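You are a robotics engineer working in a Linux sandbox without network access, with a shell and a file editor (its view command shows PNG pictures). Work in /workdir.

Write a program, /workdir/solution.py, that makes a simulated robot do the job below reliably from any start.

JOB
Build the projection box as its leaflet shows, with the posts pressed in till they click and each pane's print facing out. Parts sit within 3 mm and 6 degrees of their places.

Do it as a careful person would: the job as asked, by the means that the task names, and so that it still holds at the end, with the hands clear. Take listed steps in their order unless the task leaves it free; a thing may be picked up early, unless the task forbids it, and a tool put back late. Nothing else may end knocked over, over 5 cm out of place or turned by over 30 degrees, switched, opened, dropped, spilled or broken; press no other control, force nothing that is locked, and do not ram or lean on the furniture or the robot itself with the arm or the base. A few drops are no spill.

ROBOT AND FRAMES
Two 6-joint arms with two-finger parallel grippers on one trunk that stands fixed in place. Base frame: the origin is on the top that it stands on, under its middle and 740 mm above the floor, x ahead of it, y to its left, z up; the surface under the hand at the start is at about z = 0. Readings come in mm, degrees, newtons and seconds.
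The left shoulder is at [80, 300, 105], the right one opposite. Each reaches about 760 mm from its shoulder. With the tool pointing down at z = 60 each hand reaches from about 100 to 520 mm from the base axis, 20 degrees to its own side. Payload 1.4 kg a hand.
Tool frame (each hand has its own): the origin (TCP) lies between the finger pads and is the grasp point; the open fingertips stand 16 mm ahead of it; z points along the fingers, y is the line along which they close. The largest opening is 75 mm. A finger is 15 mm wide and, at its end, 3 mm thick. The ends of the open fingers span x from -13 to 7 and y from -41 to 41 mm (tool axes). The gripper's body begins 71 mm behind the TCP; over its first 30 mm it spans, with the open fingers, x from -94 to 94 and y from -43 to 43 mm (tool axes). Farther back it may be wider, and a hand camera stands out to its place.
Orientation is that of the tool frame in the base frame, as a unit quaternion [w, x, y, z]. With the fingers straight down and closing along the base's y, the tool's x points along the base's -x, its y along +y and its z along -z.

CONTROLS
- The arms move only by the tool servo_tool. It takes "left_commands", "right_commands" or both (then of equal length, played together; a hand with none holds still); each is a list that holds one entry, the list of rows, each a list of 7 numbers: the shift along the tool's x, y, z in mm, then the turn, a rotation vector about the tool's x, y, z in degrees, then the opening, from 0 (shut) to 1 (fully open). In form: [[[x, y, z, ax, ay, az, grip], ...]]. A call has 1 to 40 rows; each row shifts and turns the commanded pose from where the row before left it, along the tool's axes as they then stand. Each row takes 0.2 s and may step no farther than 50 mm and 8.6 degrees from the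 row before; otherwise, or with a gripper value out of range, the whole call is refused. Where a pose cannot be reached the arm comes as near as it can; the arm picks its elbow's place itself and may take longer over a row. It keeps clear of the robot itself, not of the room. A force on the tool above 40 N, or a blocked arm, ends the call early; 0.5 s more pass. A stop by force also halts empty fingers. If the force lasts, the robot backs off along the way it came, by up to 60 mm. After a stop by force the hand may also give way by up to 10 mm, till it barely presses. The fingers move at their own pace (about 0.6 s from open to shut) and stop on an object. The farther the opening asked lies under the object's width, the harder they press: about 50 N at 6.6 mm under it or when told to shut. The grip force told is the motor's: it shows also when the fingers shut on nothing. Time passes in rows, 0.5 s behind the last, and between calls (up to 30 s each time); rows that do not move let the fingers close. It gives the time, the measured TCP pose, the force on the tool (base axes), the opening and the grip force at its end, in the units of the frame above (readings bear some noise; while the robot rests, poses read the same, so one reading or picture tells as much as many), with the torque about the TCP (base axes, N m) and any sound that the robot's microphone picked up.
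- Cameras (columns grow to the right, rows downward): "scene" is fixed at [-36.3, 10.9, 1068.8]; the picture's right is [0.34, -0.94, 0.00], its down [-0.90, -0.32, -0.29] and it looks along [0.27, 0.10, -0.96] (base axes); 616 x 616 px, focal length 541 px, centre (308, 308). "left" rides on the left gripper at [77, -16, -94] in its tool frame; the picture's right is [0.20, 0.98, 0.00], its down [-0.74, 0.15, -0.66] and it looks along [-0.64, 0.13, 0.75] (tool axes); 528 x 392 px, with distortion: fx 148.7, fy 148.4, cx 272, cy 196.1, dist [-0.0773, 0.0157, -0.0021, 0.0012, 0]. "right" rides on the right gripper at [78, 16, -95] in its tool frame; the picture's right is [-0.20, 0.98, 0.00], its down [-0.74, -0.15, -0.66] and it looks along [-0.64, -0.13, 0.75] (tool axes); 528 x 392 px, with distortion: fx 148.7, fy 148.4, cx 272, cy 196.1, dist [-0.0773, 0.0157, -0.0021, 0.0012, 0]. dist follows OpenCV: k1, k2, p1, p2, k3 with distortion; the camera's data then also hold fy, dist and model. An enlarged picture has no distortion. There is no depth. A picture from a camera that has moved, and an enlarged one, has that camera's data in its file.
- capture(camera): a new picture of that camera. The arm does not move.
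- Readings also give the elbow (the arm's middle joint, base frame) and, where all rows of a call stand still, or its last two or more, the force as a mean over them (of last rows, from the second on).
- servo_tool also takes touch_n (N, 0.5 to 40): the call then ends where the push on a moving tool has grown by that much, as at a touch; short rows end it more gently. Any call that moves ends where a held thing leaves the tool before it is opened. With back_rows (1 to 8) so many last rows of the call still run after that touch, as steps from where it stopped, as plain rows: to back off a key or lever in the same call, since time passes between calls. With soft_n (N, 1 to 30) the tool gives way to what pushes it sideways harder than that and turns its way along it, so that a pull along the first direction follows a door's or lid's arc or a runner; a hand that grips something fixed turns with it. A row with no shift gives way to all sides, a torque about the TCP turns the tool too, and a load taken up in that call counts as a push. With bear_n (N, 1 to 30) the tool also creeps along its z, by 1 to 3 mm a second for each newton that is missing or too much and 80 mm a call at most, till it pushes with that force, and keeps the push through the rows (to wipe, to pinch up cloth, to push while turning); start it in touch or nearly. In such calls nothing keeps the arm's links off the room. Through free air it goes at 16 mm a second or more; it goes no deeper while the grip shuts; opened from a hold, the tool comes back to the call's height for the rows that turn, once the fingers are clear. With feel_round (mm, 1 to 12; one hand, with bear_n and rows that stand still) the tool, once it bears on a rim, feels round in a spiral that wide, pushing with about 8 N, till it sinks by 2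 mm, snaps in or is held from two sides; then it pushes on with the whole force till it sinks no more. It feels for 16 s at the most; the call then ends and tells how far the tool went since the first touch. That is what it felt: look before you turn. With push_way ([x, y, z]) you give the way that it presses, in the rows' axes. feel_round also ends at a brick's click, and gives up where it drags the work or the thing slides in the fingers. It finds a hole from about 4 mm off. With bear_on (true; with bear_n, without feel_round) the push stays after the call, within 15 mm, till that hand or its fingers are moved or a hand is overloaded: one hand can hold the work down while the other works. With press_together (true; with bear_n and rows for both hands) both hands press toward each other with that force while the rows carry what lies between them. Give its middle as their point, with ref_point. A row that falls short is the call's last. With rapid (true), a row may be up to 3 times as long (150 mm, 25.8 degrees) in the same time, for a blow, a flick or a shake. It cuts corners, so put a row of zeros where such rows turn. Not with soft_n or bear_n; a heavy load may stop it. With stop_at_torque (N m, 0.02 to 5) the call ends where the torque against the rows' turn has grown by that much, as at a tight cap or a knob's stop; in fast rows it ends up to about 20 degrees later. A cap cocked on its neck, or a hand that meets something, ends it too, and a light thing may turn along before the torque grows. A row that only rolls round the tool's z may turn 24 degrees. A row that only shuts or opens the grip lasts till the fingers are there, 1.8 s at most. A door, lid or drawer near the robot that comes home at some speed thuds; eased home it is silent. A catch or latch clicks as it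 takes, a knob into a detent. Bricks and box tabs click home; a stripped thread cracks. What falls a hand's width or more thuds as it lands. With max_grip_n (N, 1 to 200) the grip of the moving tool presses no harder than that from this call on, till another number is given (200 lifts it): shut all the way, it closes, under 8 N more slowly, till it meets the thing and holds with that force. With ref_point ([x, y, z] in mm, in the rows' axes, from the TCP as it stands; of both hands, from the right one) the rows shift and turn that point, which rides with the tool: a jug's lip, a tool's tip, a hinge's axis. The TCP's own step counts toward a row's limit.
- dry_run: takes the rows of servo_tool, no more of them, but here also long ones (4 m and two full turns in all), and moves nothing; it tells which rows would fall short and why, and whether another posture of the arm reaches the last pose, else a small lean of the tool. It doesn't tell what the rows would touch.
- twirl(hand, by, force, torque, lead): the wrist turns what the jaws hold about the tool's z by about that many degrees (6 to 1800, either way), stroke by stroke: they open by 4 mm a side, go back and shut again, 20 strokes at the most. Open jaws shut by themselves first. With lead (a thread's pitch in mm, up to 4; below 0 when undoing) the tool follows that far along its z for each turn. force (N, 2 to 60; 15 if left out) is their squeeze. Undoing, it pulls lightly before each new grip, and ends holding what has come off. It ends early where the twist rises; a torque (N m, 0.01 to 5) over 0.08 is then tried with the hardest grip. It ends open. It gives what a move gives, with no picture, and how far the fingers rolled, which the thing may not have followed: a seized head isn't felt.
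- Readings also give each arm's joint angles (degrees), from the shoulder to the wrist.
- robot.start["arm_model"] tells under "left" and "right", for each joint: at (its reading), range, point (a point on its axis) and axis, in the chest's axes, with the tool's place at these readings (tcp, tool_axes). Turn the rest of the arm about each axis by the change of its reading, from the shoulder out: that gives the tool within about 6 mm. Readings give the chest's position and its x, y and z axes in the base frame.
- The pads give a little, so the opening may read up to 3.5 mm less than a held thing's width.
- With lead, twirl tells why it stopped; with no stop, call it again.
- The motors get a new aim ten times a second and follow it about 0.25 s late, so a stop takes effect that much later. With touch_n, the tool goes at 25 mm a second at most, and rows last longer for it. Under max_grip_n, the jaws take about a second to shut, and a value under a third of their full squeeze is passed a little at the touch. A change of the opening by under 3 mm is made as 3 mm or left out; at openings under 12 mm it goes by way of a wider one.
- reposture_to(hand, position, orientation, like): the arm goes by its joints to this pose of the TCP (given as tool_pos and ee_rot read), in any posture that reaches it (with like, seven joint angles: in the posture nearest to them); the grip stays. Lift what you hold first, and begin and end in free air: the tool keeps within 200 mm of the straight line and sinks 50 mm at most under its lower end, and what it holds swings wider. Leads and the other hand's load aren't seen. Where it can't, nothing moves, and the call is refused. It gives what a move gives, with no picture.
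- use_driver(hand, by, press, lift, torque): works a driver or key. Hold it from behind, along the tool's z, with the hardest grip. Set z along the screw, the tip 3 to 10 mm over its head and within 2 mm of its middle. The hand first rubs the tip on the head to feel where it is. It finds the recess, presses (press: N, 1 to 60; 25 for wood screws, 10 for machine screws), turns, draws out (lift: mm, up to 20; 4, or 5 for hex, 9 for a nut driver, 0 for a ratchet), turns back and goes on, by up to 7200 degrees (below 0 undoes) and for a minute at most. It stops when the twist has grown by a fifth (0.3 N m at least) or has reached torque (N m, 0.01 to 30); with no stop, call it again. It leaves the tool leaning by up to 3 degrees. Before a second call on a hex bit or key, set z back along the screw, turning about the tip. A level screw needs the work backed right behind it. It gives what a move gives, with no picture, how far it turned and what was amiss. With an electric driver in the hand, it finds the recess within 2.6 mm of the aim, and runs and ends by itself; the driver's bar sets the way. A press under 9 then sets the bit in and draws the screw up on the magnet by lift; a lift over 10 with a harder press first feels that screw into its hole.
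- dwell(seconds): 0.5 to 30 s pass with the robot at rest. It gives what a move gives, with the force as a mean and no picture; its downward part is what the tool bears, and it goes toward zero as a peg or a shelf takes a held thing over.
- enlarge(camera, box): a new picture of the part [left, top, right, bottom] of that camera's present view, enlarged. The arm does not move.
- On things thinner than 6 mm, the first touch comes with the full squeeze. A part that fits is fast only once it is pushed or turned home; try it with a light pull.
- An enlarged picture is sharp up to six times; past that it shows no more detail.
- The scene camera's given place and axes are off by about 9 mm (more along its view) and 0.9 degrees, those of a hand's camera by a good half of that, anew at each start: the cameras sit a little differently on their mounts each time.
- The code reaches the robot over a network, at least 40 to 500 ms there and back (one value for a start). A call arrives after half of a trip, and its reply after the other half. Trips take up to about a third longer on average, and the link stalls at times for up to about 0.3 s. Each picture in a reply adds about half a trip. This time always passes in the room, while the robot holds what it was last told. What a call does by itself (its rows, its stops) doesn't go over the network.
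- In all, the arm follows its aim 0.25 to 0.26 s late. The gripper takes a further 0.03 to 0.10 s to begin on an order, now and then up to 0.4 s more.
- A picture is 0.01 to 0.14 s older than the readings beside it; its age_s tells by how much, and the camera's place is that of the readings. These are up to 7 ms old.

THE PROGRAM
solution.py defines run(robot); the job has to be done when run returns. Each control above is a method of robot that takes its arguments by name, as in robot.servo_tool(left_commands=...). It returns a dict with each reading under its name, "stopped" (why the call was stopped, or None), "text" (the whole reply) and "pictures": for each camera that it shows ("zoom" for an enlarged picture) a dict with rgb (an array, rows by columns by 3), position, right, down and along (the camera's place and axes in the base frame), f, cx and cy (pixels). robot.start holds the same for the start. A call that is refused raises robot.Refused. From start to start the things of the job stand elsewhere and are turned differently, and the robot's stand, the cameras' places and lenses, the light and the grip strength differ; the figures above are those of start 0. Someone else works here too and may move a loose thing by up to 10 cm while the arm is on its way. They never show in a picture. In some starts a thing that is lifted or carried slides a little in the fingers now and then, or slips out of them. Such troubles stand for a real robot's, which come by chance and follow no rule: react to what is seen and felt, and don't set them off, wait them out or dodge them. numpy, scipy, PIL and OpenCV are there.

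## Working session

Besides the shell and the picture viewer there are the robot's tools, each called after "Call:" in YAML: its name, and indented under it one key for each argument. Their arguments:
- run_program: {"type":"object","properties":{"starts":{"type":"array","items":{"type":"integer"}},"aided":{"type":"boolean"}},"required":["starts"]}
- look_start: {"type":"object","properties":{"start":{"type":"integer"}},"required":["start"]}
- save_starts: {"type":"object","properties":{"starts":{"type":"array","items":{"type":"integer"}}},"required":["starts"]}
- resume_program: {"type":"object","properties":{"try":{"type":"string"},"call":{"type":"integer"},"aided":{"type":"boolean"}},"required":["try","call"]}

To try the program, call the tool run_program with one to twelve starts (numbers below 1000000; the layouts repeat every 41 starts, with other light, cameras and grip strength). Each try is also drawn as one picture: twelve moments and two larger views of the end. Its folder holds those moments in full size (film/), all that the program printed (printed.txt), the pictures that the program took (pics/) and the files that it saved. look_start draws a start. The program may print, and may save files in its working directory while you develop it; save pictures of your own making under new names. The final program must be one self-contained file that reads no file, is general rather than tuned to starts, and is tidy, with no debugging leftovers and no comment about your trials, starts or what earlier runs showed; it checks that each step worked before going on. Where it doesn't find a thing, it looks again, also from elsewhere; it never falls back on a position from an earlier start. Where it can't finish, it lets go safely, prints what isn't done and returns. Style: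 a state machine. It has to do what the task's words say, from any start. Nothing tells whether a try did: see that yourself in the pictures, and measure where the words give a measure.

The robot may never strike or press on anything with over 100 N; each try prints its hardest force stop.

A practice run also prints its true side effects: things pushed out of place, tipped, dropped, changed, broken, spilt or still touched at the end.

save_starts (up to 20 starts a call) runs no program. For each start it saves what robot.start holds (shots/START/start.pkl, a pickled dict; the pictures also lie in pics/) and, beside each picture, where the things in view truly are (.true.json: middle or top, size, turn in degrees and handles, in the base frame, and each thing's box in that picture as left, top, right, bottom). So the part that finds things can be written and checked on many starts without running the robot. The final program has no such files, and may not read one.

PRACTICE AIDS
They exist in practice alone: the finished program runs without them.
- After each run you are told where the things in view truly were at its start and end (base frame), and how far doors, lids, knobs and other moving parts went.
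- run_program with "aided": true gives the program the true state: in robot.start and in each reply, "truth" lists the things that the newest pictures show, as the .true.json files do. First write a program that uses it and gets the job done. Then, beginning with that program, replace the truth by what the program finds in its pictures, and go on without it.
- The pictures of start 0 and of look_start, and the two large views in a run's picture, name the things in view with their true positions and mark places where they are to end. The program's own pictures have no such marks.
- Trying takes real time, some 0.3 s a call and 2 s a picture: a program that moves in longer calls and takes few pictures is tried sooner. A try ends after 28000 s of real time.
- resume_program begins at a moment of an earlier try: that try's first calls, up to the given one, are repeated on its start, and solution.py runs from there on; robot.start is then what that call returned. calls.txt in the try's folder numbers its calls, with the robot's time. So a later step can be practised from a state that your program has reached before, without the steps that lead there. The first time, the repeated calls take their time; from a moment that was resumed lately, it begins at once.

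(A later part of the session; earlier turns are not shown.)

```bash
cd /workdir; cat src/f_shapes.py src/h_plan.py
```

```text
# ----------------------------------------------------------------------------- the kit's parts

BASE_TOP, POST_HEIGHT, POST_PLACE = 18.0, 100.0, 65.0
APPROACH, RELEASE = 26.0, 14.0
LIFT, RISE, STAND_OFF = 45.0, 22.0, 10.0
CORNERS = list(itertools.product((-1, 1), repeat=2))


class Shape:
    """A kind of part: its edges, its solids, its coloured spots, the turns that leave it the same, and the ways to rest and to hold it."""

    def __init__(self, model, solid, marks, turns=1, face=(0, 0, 0)):
        self.model, self.solid, self.face = model, solid, np.array(face, float)
        self.marks = [(kind, np.array(points, float).reshape(-1, 3)) for kind, points in marks]
        self.rests, self.unrest = [], spread(4.5, 4.5, 4.5, 4, 4, 6)
        self.socket, self.tumble, self.reversal = Boxes(), 0.04, None
        self.turns, self.round = pose(R=about(2, np.arange(turns) * 360 / turns)), turns >= 12
        self.corners = solid.corners()
        self.middle = (self.corners.min(0) + self.corners.max(0)) / 2
        skin = solid.skin(18)
        self.spheres = np.column_stack([skin, np.full(len(skin), 1.0)])
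        self.grasps = np.zeros((0, 4, 4))
        self.widths, self.costs, self.ways, self.rises = np.zeros((4, 0))

    def rest(self, tip=(0, 0, 0), yaws=range(0, 360, 15), height=4.0):
        """Adds the poses of the part when tipped by that turn, with its lowest point at that height."""
        T = pose(R=rot(tip))
        self.rests.append(pose(R=about(2, yaws)) @ raised(T, height - apply(T, self.corners)[:, 2].min()))

    def rest_like(self, T):
        return max((rests[0] for rests in self.rests), key=lambda R: R[2, 2] * T[2, 2] + norm(R[2, :2]) * norm(T[2, :2])
                   if len(self.turns) > 1 else R[2, :3] @ T[2, :3])

    def grounded(self, T, eye):
        """The pose T slid along the line of sight till the part is as high as it rests."""
        middle = apply(T, self.middle)
        return moved(T, (middle - eye) * (apply(self.rest_like(T), self.middle)[2] - middle[2]) / (middle[2] - eye[2]))

    def levelled(self, T):
        """The pose of a lying round part, spun so that one of its grasps closes level."""
        lies = self.round and abs(T[2, 2]) < 0.7
        return T @ pose(R=about(2, lies * np.arctan2(-T[2, 1], -T[2, 0]) / DEG))

    def may_be_reversed(self, T):
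        """Whether the part could also rest end for end in much the same outline."""
        return self.reversal is not None and abs(self.rest_like(T @ self.reversal)[2, 2] + T[2, 2]) < 0.5

    def rack(self, T, C):
        """What hides the part at T from a camera at C while it stands in its rack, in the camera's frame."""
        return self.socket.at(inv(C) @ T) if tilt_of(T) < 10 else Boxes()

    def clearance(self, G, width):
        hand = np.r_[hand_spheres(1, width), hand_spheres(-1, width)[-3:]]
        return (self.solid.distance(apply(G, hand[:, :3])) - hand[:, 3]).min(-1)

    def exit(self, poses, ways, width):
        """How far an open hand has to go through these poses to be well clear of the part; NaN if it would brush it."""
        away = np.minimum(*(self.clearance(poses, w) for w in (0, width + RELEASE))) > 12
        last = away.argmax() if away.any() else len(ways) - 1
        return ways[last] if self.clearance(poses[:last + 1], width + RELEASE).min() > 1 else np.nan

    def pinch(self, points, across, along, pitches, width, cost, turns=(0,), leeway=10, depth=3):
        """Adds grasps that close across an axis at these points, with the fingers pitched about it.
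        The hand comes to a grasp along the fingers (way), and leaves a mounted part upward (rise)."""
        backs, ways = np.arange(0, leeway + 1, 2.0), np.arange(5, 81, 5.0)
        for point, pitch, flip in itertools.product(points, pitches, (1, -1)):
            y = flip * np.array(across, float)
            z = rot(np.multiply(across, pitch)) @ along
            R = np.column_stack([np.cross(y, z), y, z])
            options = pose(point - R @ (-3, 0, depth) - backs[:, None] * z, R)
            clear = self.clearance(options, width + 4) > 1.5
            G = options[clear.argmax()]
            way, rise = self.exit(G @ backed(ways), ways, width), self.exit(moved(G, ways[:, None] * EZ), ways, width)
            if clear.any() and way > 0:
                self.grasps = np.r_[self.grasps, pose(R=about(2, turns)) @ G]
                row = width, cost + 0.05 * backs[clear.argmax()], max(way, 30), rise if cost < 1 else np.nan
                self.widths, self.costs, self.ways, self.rises = np.c_[[self.widths, self.costs, self.ways, self.rises],
                                                                       np.tile(row, (len(turns), 1)).T]


def backed(way):
    return pose(-np.asarray(way, float)[..., None] * EZ)


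def base_model():
    model = Model()
    model.rectangle((-99.9, 99.9), (-99.9, 99.9), BASE_TOP - 0.1, BRIGHT, EZ, 5)
    for x, y in np.array(CORNERS) * POST_PLACE:
        model.rectangle((x - 6.35, x + 6.35), (y - 6.35, y + 6.35), BASE_TOP, DARK, EZ)
    model.rectangle((80, 94), (-35, 35), BASE_TOP + 0.6, GREEN, EZ)
    model.rectangle((-35, 35), (-94, -80), BASE_TOP + 0.6, BLUE, EZ)
    for y in (-12, 12):
        model.cylinder(20, y, (19, 29), 3.6, DARK)
        model.circle((20, y, 29), 3.6, DARK, EZ, 1, -1)
    return model


def spots(xs, ys, zs):
    return list(itertools.product(xs, ys, zs))


def leaflet_shape():
    def on_sheet(across, down):
        return 155 * (1 - down / 295), 210 - across, 266 - 251 * down / 295

    model = Model()
    model.outline([on_sheet(*corner) for corner in ((0, 0), (420, 0), (420, 295), (0, 295))], BRIGHT)
    solid = Boxes([pose((86, 0, 130), about(1, 31.7))], [(20, 215, 152)]) + Boxes.spanning((60, -215, 0), (185, 215, 100))
    shape = Shape(model, solid, [(ORANGE, on_sheet(*spot)) for spot in ((197, 43), (296, 42), (160, 93), (261, 93), (361, 233))])
    shape.rests, shape.unrest = [pose(R=about(2, np.arange(-45, 46, 3.0)))], spread(7, 7, 7, 0.8, 1.2, 2.5)
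    return shape


def base_shape():
    along = (0, -30, -15, 15, 30)
    shape = Shape(base_model(), Boxes.spanning((-100, -100, 0), (100, 100, BASE_TOP), (16, -16, BASE_TOP), (24, 16, 30)),
                  [(BLUE, spots(along, (-83, -91), [BASE_TOP])), (GREEN, spots((83, 91), along, [BASE_TOP])),
                   (BRIGHT, spots((-45, -88, 45), (-45, 45, 88), [BASE_TOP]))])
    shape.rest(yaws=range(0, 360, 5), height=0.0)
    shape.unrest = spread(6, 6, 6, 1, 1, 4)
    return shape


def block_shape():
    model = Model()
    profile = np.array([(-36, 0, 0), (36, 0, 0), (36, 0, 54), (4, 0, 54), (4, 0, 22), (-36, 0, 22)], float)
    faces = [-EZ, EX, EZ, -EX, EZ, -EX]
    for k, (a, b) in enumerate(zip(profile, np.roll(profile, -1, 0))):
        for s in (-1, 1):
            model.edge(a + 24 * s * EY, b + 24 * s * EY, (faces[k], s * EY), ORANGE)
        model.edge(a - 24 * EY, a + 24 * EY, (faces[k - 1], faces[k]), ORANGE if k != 4 else -1)
    model.circle((-16, 0, 22), 6.25, DARK, EZ)
    model.opaque = Boxes.spanning((-36, -24, 0), (36, 24, 22), (4, -24, 0), (36, 24, 54))
    shape = Shape(model, model.opaque, [(ORANGE, [(12, 0, 18)] + spots((-30, 30), (-18, 18), (5, 17)) + spots((10, 30), (-18, 18), [48]))])
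    for tip in ((0, 0, 0), (90, 0, 0), (-90, 0, 0), (180, 0, 0), (0, 90, 0), (0, -90, 0), (0, -141, 0)):
        shape.rest(tip, range(0, 360, 20))
    shape.unrest = spread(5, 7)
    shape.pinch([(20, 0, 39)], EY, -EZ, range(-165, 181, 15), 48, 0.0)
    shape.pinch([(20, 0, 41)], EX, -EZ, range(-105, 106, 15), 32, 0.2)
    shape.pinch([(20, 0, 13), (-20, 0, 11)], EY, -EZ, range(-150, 181, 30), 48, 1.0)
    shape.pinch([(20, 0, 27)], EZ, -EX, range(-120, 121, 30), 54, 1.0)
    return shape


def boss_shape():
    model = Model()
    model.cylinder(0, 0, (0, 21), 14, ORANGE)
    model.circle((0, 0, 21.5), 13.5, ORANGE, EZ, 1, CREASE)
    model.circle((0, 0, 0), 14, ORANGE, -EZ, 1, CREASE)
    model.cylinder(0, 0, (-16.8, 0), 6, ORANGE)
    model.circle((0, 0, -16.8), 6, ORANGE, -EZ, 1, CREASE)
    model.circle((0, 0, -18), 4.8, ORANGE, -EZ, 1, CREASE)
    solid = Boxes([flat(0, 0, 11, a) for a in (0, 60, 120)] + [flat(0, 0, -9, 0)], [(12.2, 7, 11)] * 3 + [(4.5, 4.5, 9)])
    shape, turns = Shape(model, solid, [(ORANGE, [(0, 0, 11), (0, 0, -10)] + spots((-7, 7), (-7, 7), (4, 18)))], 12), np.arange(0, 180, 30)
    shape.rest(yaws=[0])
    shape.rest((180, 0, 0), [0])
    shape.rest((0, 90, 0), range(0, 360, 20))
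    shape.reversal = pose((0, 0, 21.5), about(0, 180))
    shape.pinch([(0, 0, 19)], EY, -EZ, range(-60, 61, 15), 28, 0.0, turns)
    shape.pinch([(0, 0, 11)], EY, -EZ, [s * a for a in (75, 90, 105) for s in (-1, 1)], 28, 0.2, turns, depth=7.5)
    shape.pinch([(0, 0, 5)], EY, -EZ, range(120, 241, 15), 28, 0.2, turns)
    shape.pinch([(0, 0, -13)], EY, EZ, range(-60, 61, 30), 12, 0.6, turns)
    return shape


def post_shape():
    model = Model()
    for x, y in CORNERS:
        lo, hi = np.sort([[1.9 * x, 1.9 * y, 0], [10 * x, 10 * y, POST_HEIGHT - 1.4]], 0)
        model.box(lo, hi, DARK, skip=lambda a, b: min(abs(a[0]), abs(a[1])) < 5 and a[2] != b[2], opaque=False)
    for R, side in itertools.product(about(2, (0, 90, 180, 270)), (-1, 1)):
        model.line(R @ (10, 1.9 * side, 1), R @ (10, 1.9 * side, POST_HEIGHT - 3), R @ (0, -side, 0), CREASE, R @ EX)
    model.opaque += Boxes.spanning((-10, -10, 0), (10, 10, POST_HEIGHT - 1.4))
    model.box((-6, -6, -10.8), (6, 6, 0), DARK, skip=lambda a, b: a[2] == b[2] == 0)
    model.cylinder(0, 0, (POST_HEIGHT, 110.5), 3, CREASE)
    model.circle((0, 0, 112), 1.5, CREASE, EZ)
    model.circle((0, 0, 110.5), 3, CREASE, EZ)
    shape = Shape(model, Boxes.spanning((-10, -10, 0), (10, 10, POST_HEIGHT), (-3, -3, -12), (3, 3, 112)),
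                  [(DARK, [(0, 0, 50)] + spots((-5, 5), (-5, 5), (8, 35, 65, 92)))], 4)
    shape.rest(yaws=range(0, 90, 18), height=8.0)
    shape.rest((0, 90, 0), range(0, 360, 12))
    shape.socket, shape.tumble = Boxes.spanning((-13, -13, -13), (13, 13, -0.3)), 0.15
    shape.reversal = pose((0, 0, POST_HEIGHT - 1.4), about(0, 180))
    shape.pinch([(0, 0, 85)], EY, -EZ, range(-130, 131, 10), 20, 0.0, (0, 90))
    shape.pinch([(0, 0, 50), (0, 0, 15)], EY, EX, [a + b for a in range(-45, 46, 15) for b in (0, 180)], 20, 0.8, (0, 90))
    return shape


def pane_shape(solid_kind, sheet_kind, *strokes):
    """A pane with its print, given as runs of (x, z) points, on the face toward -y."""
    model = Model()
    sheet = (-59.5, -1.5, 0), (59.5, 1.5, 97.3)
    model.box(*sheet, sheet_kind, -1, opaque=False)
    model.box((-44, -3.5, 80), (44, 3.5, 98), solid_kind, -1)
    model.tinted = Boxes.spanning(*sheet)
    for stroke in strokes:
        for (x0, z0), (x1, z1) in zip(stroke, stroke[1:]):
            model.line((x0, -1.8, z0 - 0.3), (x1, -1.8, z1 - 0.3), EX if x0 == x1 else EZ, STROKE, -EY)
    shape = Shape(model, model.tinted + model.opaque, [(solid_kind, spots((0, -35, -18, 18, 35), [0], (96, 85)))], face=EY)
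    shape.socket, shape.tumble = Boxes.spanning((-65, -7, 0), (-40, 7, 20), (40, -7, 0), (65, 7, 20)), 0.22
    shape.rest(yaws=range(-174, 0, 12), height=8.0)
    shape.rest((90, 0, 0))
    shape.pinch([(0, 0, 90)], EY, -EZ, range(-80, 81, 5), 7, 0.0)
    shape.pinch([(-28, 0, 90), (28, 0, 90)], EY, -EZ, range(-100, 101, 10), 7, 0.3)
    shape.pinch([(x, 0, z) for x in (-47, 47) for z in (15, 60)], EY, -EZ, range(-150, 181, 30), 3, 1.0, leeway=0)
    return shape


def front_shape():
    return pane_shape(BLUE, PALE_BLUE, [(-36, 2), (-36, 22), (4, 22), (4, 54), (36, 54), (36, 2)], [(-30, 22), (-30, 44), (-2, 44), (-2, 22)])


def side_shape():
    return pane_shape(GREEN, PALE_GREEN, [(-24, 2), (-24, 54), (24, 54), (24, 2)])


def top_shape():
    model = Model()
    model.rectangle((-79, 79), (-79, 79), 1.5, PALE_YELLOW, trim=4)
    for x, y in np.array(CORNERS) * POST_PLACE:
        model.circle((x, y, 1.5), 3.35, PALE_YELLOW, wall=-1)
    model.box((-28, 40, 3), (28, 50, 21.5), YELLOW)
    model.rectangle((-36, 36), (-24, 24), 3, STROKE, EZ)
    model.line((4, -24, 3), (4, 24, 3), EX, STROKE, EZ)
    model.circle((-16, 0, 3), 14, STROKE, EZ)
    model.tinted = Boxes.spanning((-79, -79, 0), (79, 79, 3))
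    shape = Shape(model, model.tinted + model.opaque,
                  [(YELLOW, spots((0, -22, -11, 11, 22), [45], (18, 10))), (PALE_YELLOW, spots((0, -70, 70), (0, -70, 70), [2]))], face=EZ)
    shape.rest(yaws=range(0, 360, 10), height=10.0)
    shape.unrest = spread(4, 4, 7, 4, 4, 5)
    shape.pinch([(0, 45, 17)], EY, -EZ, range(-70, 71, 10), 10, 0.0)
    shape.pinch([(0, 45, 17)], EX, -EZ, range(-70, 71, 10), 56, 0.4)
    edges = [(65, 0), (-65, 0), (0, -65), (40, 65), (-40, 65), (65, -40), (-65, -40)]
    shape.pinch([(x, y, 1.5) for x, y in edges], EZ, EX, range(0, 360, 30), 3, 1.0, leeway=0)
    return shape


# ----------------------------------------------------------------------------- choosing grasps and hand-overs

HAND_OVER_COST = 2.5


class Plan:
    """The hands and grasps by which a part passes from where it is to its seat; the meetings are its poses at the hand-overs."""

    def __init__(self, thing, seat, cost, holds, meetings, turn):
        self.thing, self.seat, self.cost, self.holds, self.meetings, self.turn = thing, seat, cost, holds, meetings, turn


class Planner:
    """Finds the cheapest chain of grasps for a part; a hand-over is worked out only once it lies on the best chain."""

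    def __init__(self, cell, thing, daring=0.0):
        self.cell, self.thing, self.shape, self.daring = cell, thing, thing.shape, daring
        self.boxes = cell.boxes([thing])
        self.meetings, self.pools = {}, {}

    def space(self, arm, width, other=np.zeros((0, 4)), floor=0.0, load=np.zeros((0, 4))):
        return Space(arm.side, self.cell.calibration, self.boxes, other, min(width, OPENING), load, floor)

    def rate(self, arm, tools, spare, floor, daring, other=np.zeros((0, 4))):
        """The cost of each grasp for which the tool has to pass through these poses, and the postures."""
        shape = self.shape
        q = arm.readings(np.stack(tools, 1))
        gaps = np.full(len(q), -999.0)
        for width in np.unique(shape.widths):
            some = (room(q).min(1) > 0) & (shape.widths == width)
            if some.any():
                gaps[some] = self.space(arm, width + spare, other, floor).clearance(q[some]).min(1)
        costs = tightness(room(q).min(1) + 2 * daring, 5, 4) + tightness(gaps + 2 * daring, 1.5, 4)
        return costs + shape.costs + self.thing.grudges[arm.side], q

    def pick_costs(self, arm):
        shape, T, other = self.shape, self.thing.T, self.cell.other(arm)
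        tools = [raised(T, h) @ shape.grasps for h in (0, self.thing.lift)]
        tools += [T @ shape.grasps @ backed((shape.ways + STAND_OFF) * f) for f in (0.5, 1)]
        lowest = apply(T, shape.corners)[:, 2].min()
        floor = np.clip(lowest - 4, min(lowest, 0), 8)
        parked = self.cell.spheres(other, PARK[other.side], OPENING, False) + (0, 0, 0, 15)
        return self.rate(arm, tools, APPROACH * (1 - 0.4 * self.daring), floor, self.daring, parked)[0]

    def seat_costs(self, arm, seat, grasps):
        """The costs of mounting the part by each grasp, and the best of the part's like turns for each.
        More is dared with the grasp that the hand has now, since it never is quite the one that was planned."""
        costs, daring = [], self.daring + (np.arange(len(grasps)) == arm.grasp) * (arm.load is self.thing)
        for turn in self.shape.turns:
            T = self.cell.calibration.base() @ seat.T @ turn
            tools = [raised(T, h) @ grasps for h in (0, seat.depth / 2, seat.depth + RISE)]
            cost, q = self.rate(arm, tools + [moved(tools[0], self.shape.rises[:, None] * EZ)], RELEASE, 0.0, daring)
            cost += 0.012 * np.arccos(np.clip(-grasps[:, 2, 2], -1, 1)) / DEG
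            some = np.isfinite(cost)
            if some.any():
                aims = pressing(arm.side, q[some, 0], inv(grasps[some])[:, :3, 3], seat.forces[-1])
                hand = placed(hand_spheres(arm.side, 20), forward(arm.side, aims))
                gaps = np.minimum(own_gap(link_spheres(arm.side, aims), hand), (self.cell.stand.distance(hand[..., :3]) - hand[..., 3]).min(-1) + 15)
                cramped = tightness(room(aims) + daring[some], 1, 2) + tightness(gaps + 2 * daring[some], 7, 5)
                cost[some] += cramped if seat.clicks else np.minimum(cramped, 4) / 2
            costs.append(cost)
        return np.min(costs, 0), np.argmin(costs, 0)

    def pass_costs(self, giver, grasps):
        """A first guess of the cost of a hand-over from each grasp to each other one."""
        shape, count = self.shape, len(grasps)
        hands = [np.array([placed(hand_spheres(side, w + RELEASE)[::1], G) for G, w in zip(all_grasps, shape.widths)])
                 for side, all_grasps in ((giver.side, grasps), (-giver.side, shape.grasps))]
        facing = grasps[:, :3, 2] @ shape.grasps[:, :3, 2].T
        gaps = np.zeros((count, count))
        for k, row in enumerate(facing < 0.65):
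            if row.any():
                gaps[k, row] = gap_between(hands[1][row], hands[0][k])
        return HAND_OVER_COST + tightness(gaps, 6, 6) + 0.8 * abs(facing + 0.3) + shape.costs + self.thing.grudges[-giver.side]

    def meeting(self, giver, G, k):
        """The cost of passing the part from the giver's grasp G to the other hand's grasp k, and the part's pose for it."""
        taker, shape, calibration = self.cell.other(giver), self.shape, self.cell.calibration
        if giver.side not in self.pools:
            q = RANDOM.uniform((0, -45, 25, -75, 15, -105), (100, 50, 160, 75, 165, 105), (60000, 6))
            near = abs(forward(giver.side, q)[:, :3, 3] - (330, 0, 300)) < (110, 190, 100)
            q = q[near.all(1)][:5000]
            self.pools[giver.side] = q, calibration.tool(giver.side, q)
        q, tools = self.pools[giver.side]
        across = inv(G) @ shape.grasps[k]
        rough = room(inverse(taker.side, tools @ across) - calibration.values[taker.side][:6])
        best = np.argsort(-np.minimum(rough, room(q)))[:12]
        best = best[rough[best] > 5]
        ways = np.array([0, 0.5, 1])
        coming = taker.readings((tools[best] @ across)[:, None] @ backed(ways * (shape.ways[k] + STAND_OFF)))
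        leaving = giver.readings(tools[best][:, None] @ backed(ways * 50))
        costs = tightness(np.minimum(room(coming), room(leaving)).min(1), 4, 5)
        width = min(shape.widths[k] + APPROACH, OPENING)
        for n in np.flatnonzero(np.isfinite(costs)):
            T = tools[best[n]] @ inv(G)
            held = self.cell.spheres(giver, leaving[n, 0], 20, False), self.cell.spheres(taker, coming[n, 0], width, False)
            close = min(self.space(taker, width, held[0]).clearance(coming[n]).min(), self.space(giver, 30, held[1]).clearance(leaving[n]).min())
            wide = min(self.space(taker, width, floor=120).clearance(coming[n]).min(), self.space(giver, 30, floor=120).clearance(leaving[n]).min(),
                       self.boxes.distance(apply(T, shape.corners)).min())
            costs[n] += tightness(close, 5, 6) + tightness(wide, 22, 10)
        if not np.isfinite(costs).any():
            return np.inf, None
        return costs.min(), tools[best[costs.argmin()]] @ inv(G)

    def plan(self, seat, limit=np.inf):
        """The best plan that costs less than the limit, or None."""
        cell, shape = self.cell, self.shape
        holder = next((arm for arm in cell.arms if arm.load is self.thing), None)
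        grasps = [shape.grasps.copy() for _ in cell.arms]
        starts = [np.full(len(shape.grasps), np.inf) if holder else self.pick_costs(arm) for arm in cell.arms]
        if holder:
            grasps[cell.arms.index(holder)][holder.grasp] = inv(holder.hold)
            starts[cell.arms.index(holder)][holder.grasp] = 0.0
        ends, turns = zip(*(self.seat_costs(arm, seat, G) for arm, G in zip(cell.arms, grasps)))
        passes = None
        for _ in range(500):
            cost, holds = self.cheapest(starts, passes, ends)
            if passes is None and min(cost, limit) > np.min(starts) + np.min(ends) + HAND_OVER_COST:
                passes = [self.pass_costs(arm, G) for arm, G in zip(cell.arms, grasps)]
                continue
            if not cost < limit:
                return None
            links = [(a, i, k) for (a, i), (_, k) in zip(holds, holds[1:])]
            fresh = [link for link in links if link not in self.meetings]
            if not fresh:
                a, k = holds[-1]
                return Plan(self.thing, seat, cost, [(cell.arms[a], k) for a, k in holds],
                            [self.meetings[link][1] for link in links], shape.turns[turns[a][k]])
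            for a, i, k in fresh:
                self.meetings[a, i, k] = self.meeting(cell.arms[a], grasps[a][i], k)
                passes[a][i, k] += max(self.meetings[a, i, k][0] - 1.5, 0)
        return None

    @staticmethod
    def cheapest(starts, passes, ends):
        """The cheapest chain of (arm, grasp) with at most three hand-overs."""
        best = np.inf, []
        for first in (0, 1):
            arm, costs, trail = first, starts[first], []
            for _ in range(4 if passes else 1):
                k = int((costs + ends[arm]).argmin())
                if costs[k] + ends[arm][k] < best[0]:
                    holds = [(arm, k)]
                    for before in trail[::-1]:
                        holds.insert(0, (1 - holds[0][0], int(before[holds[0][1]])))
                    best = costs[k] + ends[arm][k], holds
                if passes:
                    table = costs[:, None] + passes[arm]
                    trail.append(table.argmin(0))
                    arm, costs = 1 - arm, table.min(0)
        return best
```

```bash
cd /workdir; cat src/g_cell.py src/h_find.py
```

```text
# ----------------------------------------------------------------------------- what stands where

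PARK = {1: np.array([-25.0, -35, 95, 60, 90, 0]), -1: np.array([-3.0, -35, 95, 60, 90, 0])}
IN_HAND, SLID = spread(3, 0.8, 3, 0.8, 3, 0.8), spread(10, 1, 10, 1, 14, 1)
EFFORTS = (25, 700), (17, 1200), (11, 2000)
VIEW = unit(np.array([0, -0.55, 1]))


class Lost(Trouble):
    """A thing is not where it was thought to be."""

    def __init__(self, thing):
        super().__init__("the " + thing.name + " is not where it was")
        self.thing = thing


class Thing:
    """A part. Loose, it lies at T with covariance cov, or is missing; mounted, it has a seat in the base's frame."""

    def __init__(self, name, shape):
        self.name, self.shape = name, shape
        self.T = self.cov = self.seat = self.first_seen = self.last_seen = None
        self.lift, self.grudges = LIFT, {side: np.zeros(len(shape.grasps)) for side in SIDES.values()}

    def shun(self, arm, k):
        """Makes a grasp that gave trouble, and those like it, dearer."""
        apart = twist(inv(self.shape.grasps[k]) @ self.shape.grasps)
        self.grudges[arm.side] += 1.5 * np.exp(-(norm(apart[:, :3]) / 25) ** 2 - (norm(apart[:, 3:]) / 25) ** 2)


class Seat:
    """A place on the base: the part's pose there, how deep it sinks in, the points that go in first, and the push it needs."""

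    def __init__(self, name, T, depth, entries, forces=(6, 12), clicks=False):
        self.name, self.T, self.depth, self.entries = name, T, depth, np.array(entries, float)
        self.forces, self.clicks, self.thing = forces, clicks, None


class Cell:
    """The arms and the things round them."""

    def __init__(self, robot):
        self.robot, start = robot, robot.start
        self.calibration = Calibration({side: inv(read_pose(start, name)) @ camera_pose(start["pictures"][name])
                                        for name, side in SIDES.items()})
        self.arms = [Arm(robot, name, self.calibration) for name in SIDES]
        self.scene = Eye(robot, "scene")
        self.base, self.leaflet, post = Thing("base", base_shape()), Thing("leaflet", leaflet_shape()), post_shape()
        self.things = [self.leaflet, self.base, Thing("block", block_shape()), Thing("boss", boss_shape()), Thing("top", top_shape()),
                       Thing("blue pane", front_shape()), Thing("green pane", side_shape()),
                       *(Thing("post", post) for _ in CORNERS)]
        self.base.seat = np.eye(4)
        self.stand = Boxes.spanning((-60, -55, 0), (55, 55, 800))
        for y in (-300, 300):
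            self.stand += Boxes.spanning((10, y - 110, 0), (110, y + 110, 22), (10, y - 50, 0), (110, y + 50, 70))

    def other(self, arm):
        return self.arms[arm is self.arms[0]]

    def place_of(self, thing):
        for arm in self.arms:
            if arm.load is thing:
                return arm.tool @ arm.hold
        if thing.seat is None:
            return thing.T
        return None if self.base.T is None else self.calibration.base() @ thing.seat

    def missing(self):
        return [thing for thing in self.things if self.place_of(thing) is None and (thing.seat is None or thing is self.base)]

    def lose(self, thing):
        if self.place_of(thing) is not None:
            thing.last_seen = self.place_of(thing)
        thing.T = None
        for arm in self.arms:
            arm.load = None if arm.load is thing else arm.load

    def standing(self, skip):
        held = [arm.load for arm in self.arms]
        places = [(thing, self.place_of(thing)) for thing in self.things if thing not in held and thing not in skip]
        return [(thing, T) for thing, T in places if T is not None]

    def fence(self):
        """The arms keep to the area that the kit was laid out in, and above all that has not been found."""
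        ys = [thing.first_seen[1, 3] for thing in self.things if thing.first_seen is not None] + [-220, 430]
        rear = 460 if self.leaflet.T is None else self.leaflet.T[0, 3]
        boxes = Boxes.spanning((rear + 180, -1200, 0), (1200, 1200, 900), (-500, -1200, 0), (1200, min(ys) - 180, 900),
                               (-500, max(ys) + 220, 0), (1200, 1200, 900))
        for thing in self.missing():
            height = 135 if thing is self.base and len(self.calibration.places) else apply(thing.shape.rests[0][0], thing.shape.corners)[:, 2].max()
            boxes += Boxes.spanning((rear if thing is self.leaflet else 130, -1200, -500), (1200, 1200, height + 8))
        return boxes

    def boxes(self, skip=()):
        return sum((thing.shape.solid.at(T) for thing, T in self.standing(skip)), self.stand + self.fence())

    def carried(self, arm):
        return np.zeros((0, 4)) if arm.load is None else placed(arm.load.shape.spheres, arm.hold)

    def spheres(self, arm, q=None, width=None, loaded=True):
        """An arm's spheres in a posture; its links are counted thicker, so that the other arm keeps off them."""
        q = arm.q if q is None else q
        hand = np.r_[hand_spheres(arm.side, arm.width if width is None else width), self.carried(arm)[:None if loaded else 0]]
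        return np.concatenate([link_spheres(arm.side, q) + (0, 0, 0, 8), placed(hand, self.calibration.tool(arm.side, q))], -2)

    def space(self, arm, width=None, alone=False):
        other = np.zeros((0, 4)) if alone else self.spheres(self.other(arm))
        return Space(arm.side, self.calibration, self.boxes(), other, max(arm.width, width or 0), self.carried(arm), 18.0)

    def parts_of(self, thing):
        return [part for part in self.things if part.seat is not None] if thing is self.base else [thing]

    def model_of(self, thing):
        """A thing's edges; those of the base come with all that is mounted on it."""
        if thing is not self.base:
            return thing.shape.model
        model = Model()
        for part in self.parts_of(thing):
            model.join(part.shape.model, part.seat)
        return model

    def body(self, eye, scale=0.8):
        """The robot as boxes, without the camera that looks."""
        return sum((cubes(self.spheres(arm, loaded=False)[:-2 if arm is eye else None], scale) for arm in self.arms), self.stand)

    def screens(self, eye, skip):
        """All that can hide something from a camera, in that camera's frame."""
        shown = [thing for thing in self.things if thing not in skip and self.place_of(thing) is not None]
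        return sum((thing.shape.model.screen(self.place_of(thing)) for thing in shown), self.body(eye)).at(inv(eye.camera))

    # ------------------------------------------------------------------------- moving about

    def go(self, arm, q, opening=None, efforts=((25, 500),)):
        """Takes an arm to a posture, clear of everything; tells whether there was a way."""
        space = self.space(arm, opening)
        for margin, tries in efforts if space.clearance(q) > 0 else ():
            path = Router(space, arm.q, q, margin).route(tries)
            if path is not None:
                arm.opening = arm.opening if opening is None else opening
                arm.swing(path, (0.8 if arm.load else 1.0) * min(margin / 22, 1))
                return True
        return False

    def travel(self, arm, q, opening=None, other_stays=False):
        """Takes an arm to a posture; the other arm makes room if it has to and may."""
        if room(q) < 0.5:
            raise Trouble("a pose is out of reach")
        if self.go(arm, q, opening):
            return
        if not other_stays:
            self.park(self.other(arm))
        if not self.go(arm, q, opening, EFFORTS):
            raise Trouble("no free way for the " + arm.name + " arm")

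    def parked(self, arm):
        return abs(arm.q - PARK[arm.side]).max() < 4

    def park(self, arm):
        """Takes an arm out of the way; if the other one bars its way, that goes first."""
        for one, efforts in ((arm, EFFORTS[:2]), (self.other(arm), EFFORTS), (arm, EFFORTS)):
            if not (self.parked(arm) or self.parked(one)):
                self.go(one, PARK[one.side], None, efforts)

    def postures(self, arm, middle, distance, count=30000):
        """Random postures from which the camera looks down on a point from about that distance, and the camera's poses."""
        slope = np.arcsin(RANDOM.uniform(0.15, 1, count)) / DEG
        toward = about(2, RANDOM.uniform(0, 360, count)) @ about(1, 90 + slope)
        R = toward @ about(2, RANDOM.uniform(0, 360, count)) @ rot(RANDOM.normal(size=(count, 3)) * 8) @ rot(np.cross(VIEW, EZ) / DEG)
        eyes = middle - toward[..., 2] * distance * np.exp(RANDOM.normal(size=(count, 1)) * 0.25)
        q = inverse(arm.side, pose(eyes, R) @ inv(arm.mount)) - self.calibration.values[arm.side][:6]
        q = q[(room(q) > 6) & (q[:, 0] > -100) & (q[:, 0] < 125)]
        return q, self.calibration.tool(arm.side, q) @ arm.mount

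    def viewpoint(self, arm, points, distance, dislike=lambda rays: 0.0, skip=(), avoid=np.zeros((0, 4)), near=None):
        """A free posture from which the camera has these points in plain view."""
        middle = points.mean(0)
        q, C = self.postures(arm, middle, distance)
        seen = apply(inv(C), middle[None])[:, 0]
        rays = unit(middle - C[:, :3, 3])
        costs = dislike(rays) + abs(np.log(norm(seen) / distance)) * 2.5 + np.maximum(np.arccos(unit(seen) @ VIEW) / DEG - 14, 0) / 12
        costs += norm((q - arm.q) * Router.WEIGHTS) / 1200 if near is None else norm((q - near) * Router.WEIGHTS) / 350
        space, order = self.space(arm), np.zeros(0, int)
        space.other = np.r_[space.other, avoid]
        for some in np.array_split(np.argsort(costs), len(q) // 400 + 1):
            if len(order) < 250 and len(some):
                costs[some] += tightness(space.clearance(q[some]), 26, 14)
                order = np.r_[order, some[np.isfinite(costs[some])]]
        order = order[np.argsort(costs[order])[:60]]
        screens = sum((thing.shape.model.screen(T) for thing, T in self.standing(skip)),
                      self.stand + cubes(self.spheres(self.other(arm), loaded=False)))
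        hand = np.r_[hand_spheres(arm.side, arm.width)[:-2], self.carried(arm) + (0, 0, 0, 8)]
        for k in order:
            own = cubes(placed(hand, C[k] @ inv(arm.mount)))
            costs[k] += 4 * (screens + own).hit(C[k, :3, 3], points, 0.0, 0.97).mean() + screens.hit(C[k, :3, 3], points, 1.03, 3.0).mean()
        if not len(order):
            raise Trouble("no place to look from")
        return q[order[costs[order].argmin()]]

    # ------------------------------------------------------------------------- measuring

    def sight(self, arm, thing, T, cov):
        """Measures a thing that is expected at T with that covariance, and notes its place."""
        shape, X, screens, loose = thing.shape, inv(arm.camera) @ T, self.screens(arm, [thing]), self.other(arm).load is not thing
        two_ways = loose and shape.may_be_reversed(T)
        corners = np.r_[shape.corners, apply(shape.reversal, shape.corners)] if two_ways else shape.corners
        screens += shape.rack(T, arm.camera) if loose else Boxes()
        picture = arm.shoot(apply(X, corners), 10 + 2 * cov[:3, :3].trace() ** 0.5 * arm.lens["f"] / norm(X[:3, 3]))
        found = fit(shape.model, [picture], [X], cov, screens, tries=2500)
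        if two_ways:
            other = fit(shape.model, [picture], [found.X @ shape.reversal], carry(cov, inv(shape.reversal)) / 4, screens)
            found = other if other.evidence > 1.05 * found.evidence else found
        if found.share < 0.5 or found.count < 25:
            raise Lost(thing)
        thing.T, thing.cov = shape.levelled(arm.camera @ found.X) if loose else arm.camera @ found.X, found.error()
        return found

    def doubt(self, arm, thing):
        """How unsure a thing's place is, seen from an arm's present posture."""
        shaken = carry(arm.doubt(), inv(self.place_of(thing)) @ arm.camera)
        return thing.cov + shaken + carry(spread(2.5, 1.0), pose(thing.shape.middle))

    def in_hand(self, arm, pictures=None):
        """Measures how the held part sits in the fingers, in which it may have slid; gives the covariance."""
        thing, X = arm.load, inv(arm.mount) @ arm.hold
        cov, screens = carry(IN_HAND, inv(arm.hold)), self.screens(arm, [thing])
        pictures = pictures or [arm.shoot(apply(X, thing.shape.corners), 12)]
        found = fit(thing.shape.model, pictures, [X], cov, screens, tries=2500)
        if found.share < 0.7 and in_view(thing.shape.model, pictures[0], X, screens) > 0.4:
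            slid = fit(thing.shape.model, [arm.shoot(apply(X, thing.shape.corners), 30)], [X], carry(SLID, inv(arm.hold)), screens, 8, 5000)
            found = slid if slid.score > found.score + 0.08 else found
        if found.score < 0.5:
            return cov
        arm.hold = arm.mount @ found.X
        return found.error()

    def base_in(self, arm, pictures, looseness=1.0):
        """The fit of the base, with all that is mounted on it, in an arm's pictures."""
        X = inv(arm.camera) @ self.calibration.base()
        cov = carry(arm.doubt(), inv(X)) + spread(2, 2, 0.3, 0.1, 0.1, 0.8) * looseness ** 2
        found = fit(self.model_of(self.base), pictures, [X], cov, self.screens(arm, self.parts_of(self.base)), tries=2000)
        if found.share < 0.55 or found.count < 100:
            raise Lost(self.base)
        return found

    def pictures_of(self, arm, thing, Z, seat, close):
        """The base and a part at Z in one picture; if close, a second one of where the two meet."""
        X = inv(arm.camera) @ self.calibration.base()
        pictures = [arm.shoot(apply(X, np.r_[self.base.shape.corners, apply(Z, thing.shape.corners)]), 8)]
        if close:
            entries = apply(raised(seat.T, seat.depth), seat.entries)
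            pictures.append(arm.shoot(apply(X, (entries[:, None] + 24 * np.r_[np.eye(3), -np.eye(3)]).reshape(-1, 3)), 0))
        return pictures

    def over_base(self, arm, thing, Z, cov, seat, close=True):
        """Measures a part that is expected at Z in the base's frame."""
        pictures = self.pictures_of(arm, thing, Z, seat, close)
        base = self.base_in(arm, pictures)
        X = base.X @ Z
        found = fit(thing.shape.model, pictures, [X], cov, self.screens(arm, [thing]), tries=2500)
        if found.share < 0.5 or found.count < 25:
            raise Lost(thing)
        return inv(base.X) @ found.X, found.error() + carry(3 * base.cov, inv(Z))


# ----------------------------------------------------------------------------- finding things

WORKTOP = np.array([(40, -780), (720, 780)])
CERTAIN, SURE, LIKELY = 0.85, 0.76, 0.6
AREAS = [(300, 420), (300, -380), (300, 0), (150, 550), (470, 480), (150, 170), (470, 120), (150, -170), (450, -200), (200, -580)]


def colour_match(picture, tints, marks, X, shifts=np.zeros((1, 3))):
    """How well the picture has a shape's colours, for each shift of each of its poses X in the camera's frame."""
    total = 1.0
    for kind, points in marks:
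        uv = picture.project(apply(X, points) + shifts[:, None, None])
        u, v = np.moveaxis(np.clip(np.round(uv), 0, picture.size - 1).astype(int), -1, 0)
        total = total * ((tints[kind][v, u] * picture.holds(uv, 0)).mean(-1) + 0.1)
    return total ** (1 / len(marks)) - 0.1


def guesses(cell, eye, picture, thing):
    """Yields, place by place and the best first, resting poses that would put a thing's colours where the picture has them."""
    shape, C = thing.shape, eye.camera
    kinds = {kind for kind, _ in shape.marks}
    alike = [(t, T) for t, T in cell.standing([thing]) if t is cell.leaflet or kinds & {kind for kind, _ in t.shape.marks}]
    covers = sum((t.shape.solid.at(T) for t, T in alike), cell.body(eye, 1.0) if DARK in kinds else Boxes())
    free = picture.uncovered(covers.grown(3).at(inv(C)))
    tints = {kind: picture.tint(kind) * free for kind in kinds}
    poses, scores, labels = [np.zeros((0, 4, 4))], [np.zeros(0)], [np.zeros(0)]
    for (kind, points), (n, rests) in itertools.product(shape.marks, enumerate(shape.rests)):
        rays = picture.rays(np.argwhere(tints[kind] > 0.4)[:, ::-1]) @ C[:3, :3].T
        rays, anchors = rays[rays[:, 2] < -0.1], apply(rests, points[:1])[:, 0]
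        places = C[:3, 3] + rays * (anchors[0, 2] - C[2, 3]) / rays[:, 2:]
        places = places[((places[:, :2] > WORKTOP[0]) & (places[:, :2] < WORKTOP[1])).all(1)]
        places = RANDOM.permutation(places[np.unique(np.round(places[:, :2] / 3), axis=0, return_index=True)[1]])[:2500]
        score = colour_match(picture, tints, shape.marks, inv(C) @ moved(rests, -anchors), places @ C[:3, :3])
        where, which = np.nonzero(score > max(0.25, 0.5 * score.max(initial=0)))
        poses.append(moved(rests[which], places[where] - anchors[which]))
        scores.append(score[where, which] + 0.05 * (n == 0))
        labels.append(1000 * n + which)
    order = np.argsort(-np.concatenate(scores))
    poses, scores, labels = (np.concatenate(v)[order] for v in (poses, scores, labels))
    middles = apply(poses, shape.middle[None])[:, 0]
    left = np.ones(len(poses), bool)
    for twin, T in alike:
        left &= (twin.name != thing.name) | (norm((middles - apply(T, shape.middle))[:, :2]) > 30)
    while left.any():
        near = left & (norm((middles - middles[left.argmax()])[:, :2]) < 15 + 0.15 * np.ptp(shape.corners, axis=0).max())
        good = np.flatnonzero(near & (scores > 0.7 * scores[left.argmax()]))
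        yield scores[good[0]], poses[np.sort(good[np.unique(labels[good], return_index=True)[1]])[:40]]
        left &= ~near


def spot(cell, eye, picture, thing):
    """The best fit of a thing that rests anywhere in a camera's view, or None. A mere likeness is kept as a hint."""
    shape, C, best, shake = thing.shape, eye.camera, None, eye.doubt()[3:, 3:].trace() / 3
    twins = [apply(T, shape.middle) for twin, T in cell.standing([thing]) if twin.name == thing.name]
    model, screens = cell.model_of(thing), cell.screens(eye, cell.parts_of(thing))
    for likeness, poses in itertools.islice(guesses(cell, eye, picture, thing), 4):
        X = inv(C) @ poses
        if thing.last_seen is None and likeness > 0.6:
            thing.last_seen = poses[0]
        if in_view(model, picture, X[0], screens) < 0.35:
            continue
        depth = np.r_[inv(X[0])[:3, 3] - shape.middle, 0, 0, 0] * DEG
        cov = carry(shape.unrest + shake * (spread(0, 1) + np.outer(depth, depth)), pose(shape.middle))
        close = eye.shoot(apply(X, shape.corners).reshape(-1, 3), 8)
        found = fit(model, [close], X, cov, screens + shape.rack(poses[0], C), tries=500)
        if found.score > LIKELY - 0.1:
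            found = max(found, fit(model, [close], [found.X], cov, screens + shape.rack(C @ found.X, C)), key=lambda f: f.score)
        found.score *= min(in_view(model, close, found.X, screens) / 0.65, 1)
        found.score -= shape.tumble * (tilt_of(C @ found.X) > 30)
        if eye is cell.scene:
            found.X = inv(C) @ shape.grounded(C @ found.X, C[:3, 3])
        found.X = inv(C) @ shape.levelled(C @ found.X)
        middle = apply(C @ found.X, shape.middle)
        colours = colour_match(close, {kind: close.tint(kind) for kind, _ in shape.marks}, shape.marks, found.X[None])
        if found.score > (best.score if best else LIKELY) and colours > 0.3 and all(norm(middle - twin) > 30 for twin in twins):
            best = found
        if best and best.score > SURE:
            break
    return best


def look_for(cell, eye, things, least=LIKELY):
    """Notes the places of those of the things that a camera sees from where it is."""
    picture, absent = eye.shoot(), set()
    for thing in things:
        found = None if thing.name in absent else spot(cell, eye, picture, thing)
        if found is None or found.score < least:
            absent.add(thing.name)
            continue
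        thing.T, thing.lift = eye.camera @ found.X, LIFT
        thing.cov = found.error() + carry(spread(6, 1.5), pose(thing.shape.middle))
        thing.first_seen = thing.T if thing.first_seen is None else thing.first_seen
        if thing is cell.base:
            cell.calibration.new_place(thing.T)


def staleness(rays, earlier):
    """The cost of looking along much the same lines as before."""
    return sum(3 * np.exp(-12 * norm(rays - ray) ** 2) for ray in earlier)


def search_for(cell, things):
    """Looks for things from where the cameras are, then round where they were last, then all over the worktop."""
    def still():
        return [thing for thing in things if thing.T is None]

    for eye in [cell.scene] + cell.arms:
        if still():
            look_for(cell, eye, still())
    hints = [thing.last_seen[:2, 3] for thing in things if thing.last_seen is not None]
    earlier = []
    for x, y in hints + hints + AREAS:
        if not still():
            return
        arm = cell.arms[bool(y < 0)]
        arm = cell.other(arm) if arm.load else arm
        points = np.array(spots((x - 70, x + 70), (y - 70, y + 70), [20]))
        try:
            cell.park(cell.other(arm))
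            cell.travel(arm, cell.viewpoint(arm, points, 380, lambda rays: 4 * np.maximum(rays[:, 2] + 0.75, 0) + staleness(rays, earlier[-2:])))
        except Trouble:
            continue
        earlier.append(unit(points.mean(0) - arm.camera[:3, 3]))
        look_for(cell, arm, still())
        if still():
            look_for(cell, cell.scene, still())


def tie_scene(cell):
    """Brings what the fixed camera has found into the frame of the calibrated arms. Tells whether the base stood still meanwhile."""
    found = spot(cell, cell.scene, cell.scene.shoot(), cell.base)
    if found is None:
        return True
    B = cell.scene.camera @ found.X
    if norm(offset(cell.base.T, B)[[0, 1, 5]]) > 5:
        return False
    shift = cell.calibration.base() @ inv(flat(B[0, 3], B[1, 3], 0, yaw_of(B)))
    cell.scene.mounted = shift @ cell.scene.mounted
    for thing in cell.things:
        thing.T = None if thing.T is None else shift @ thing.T
    return True
```

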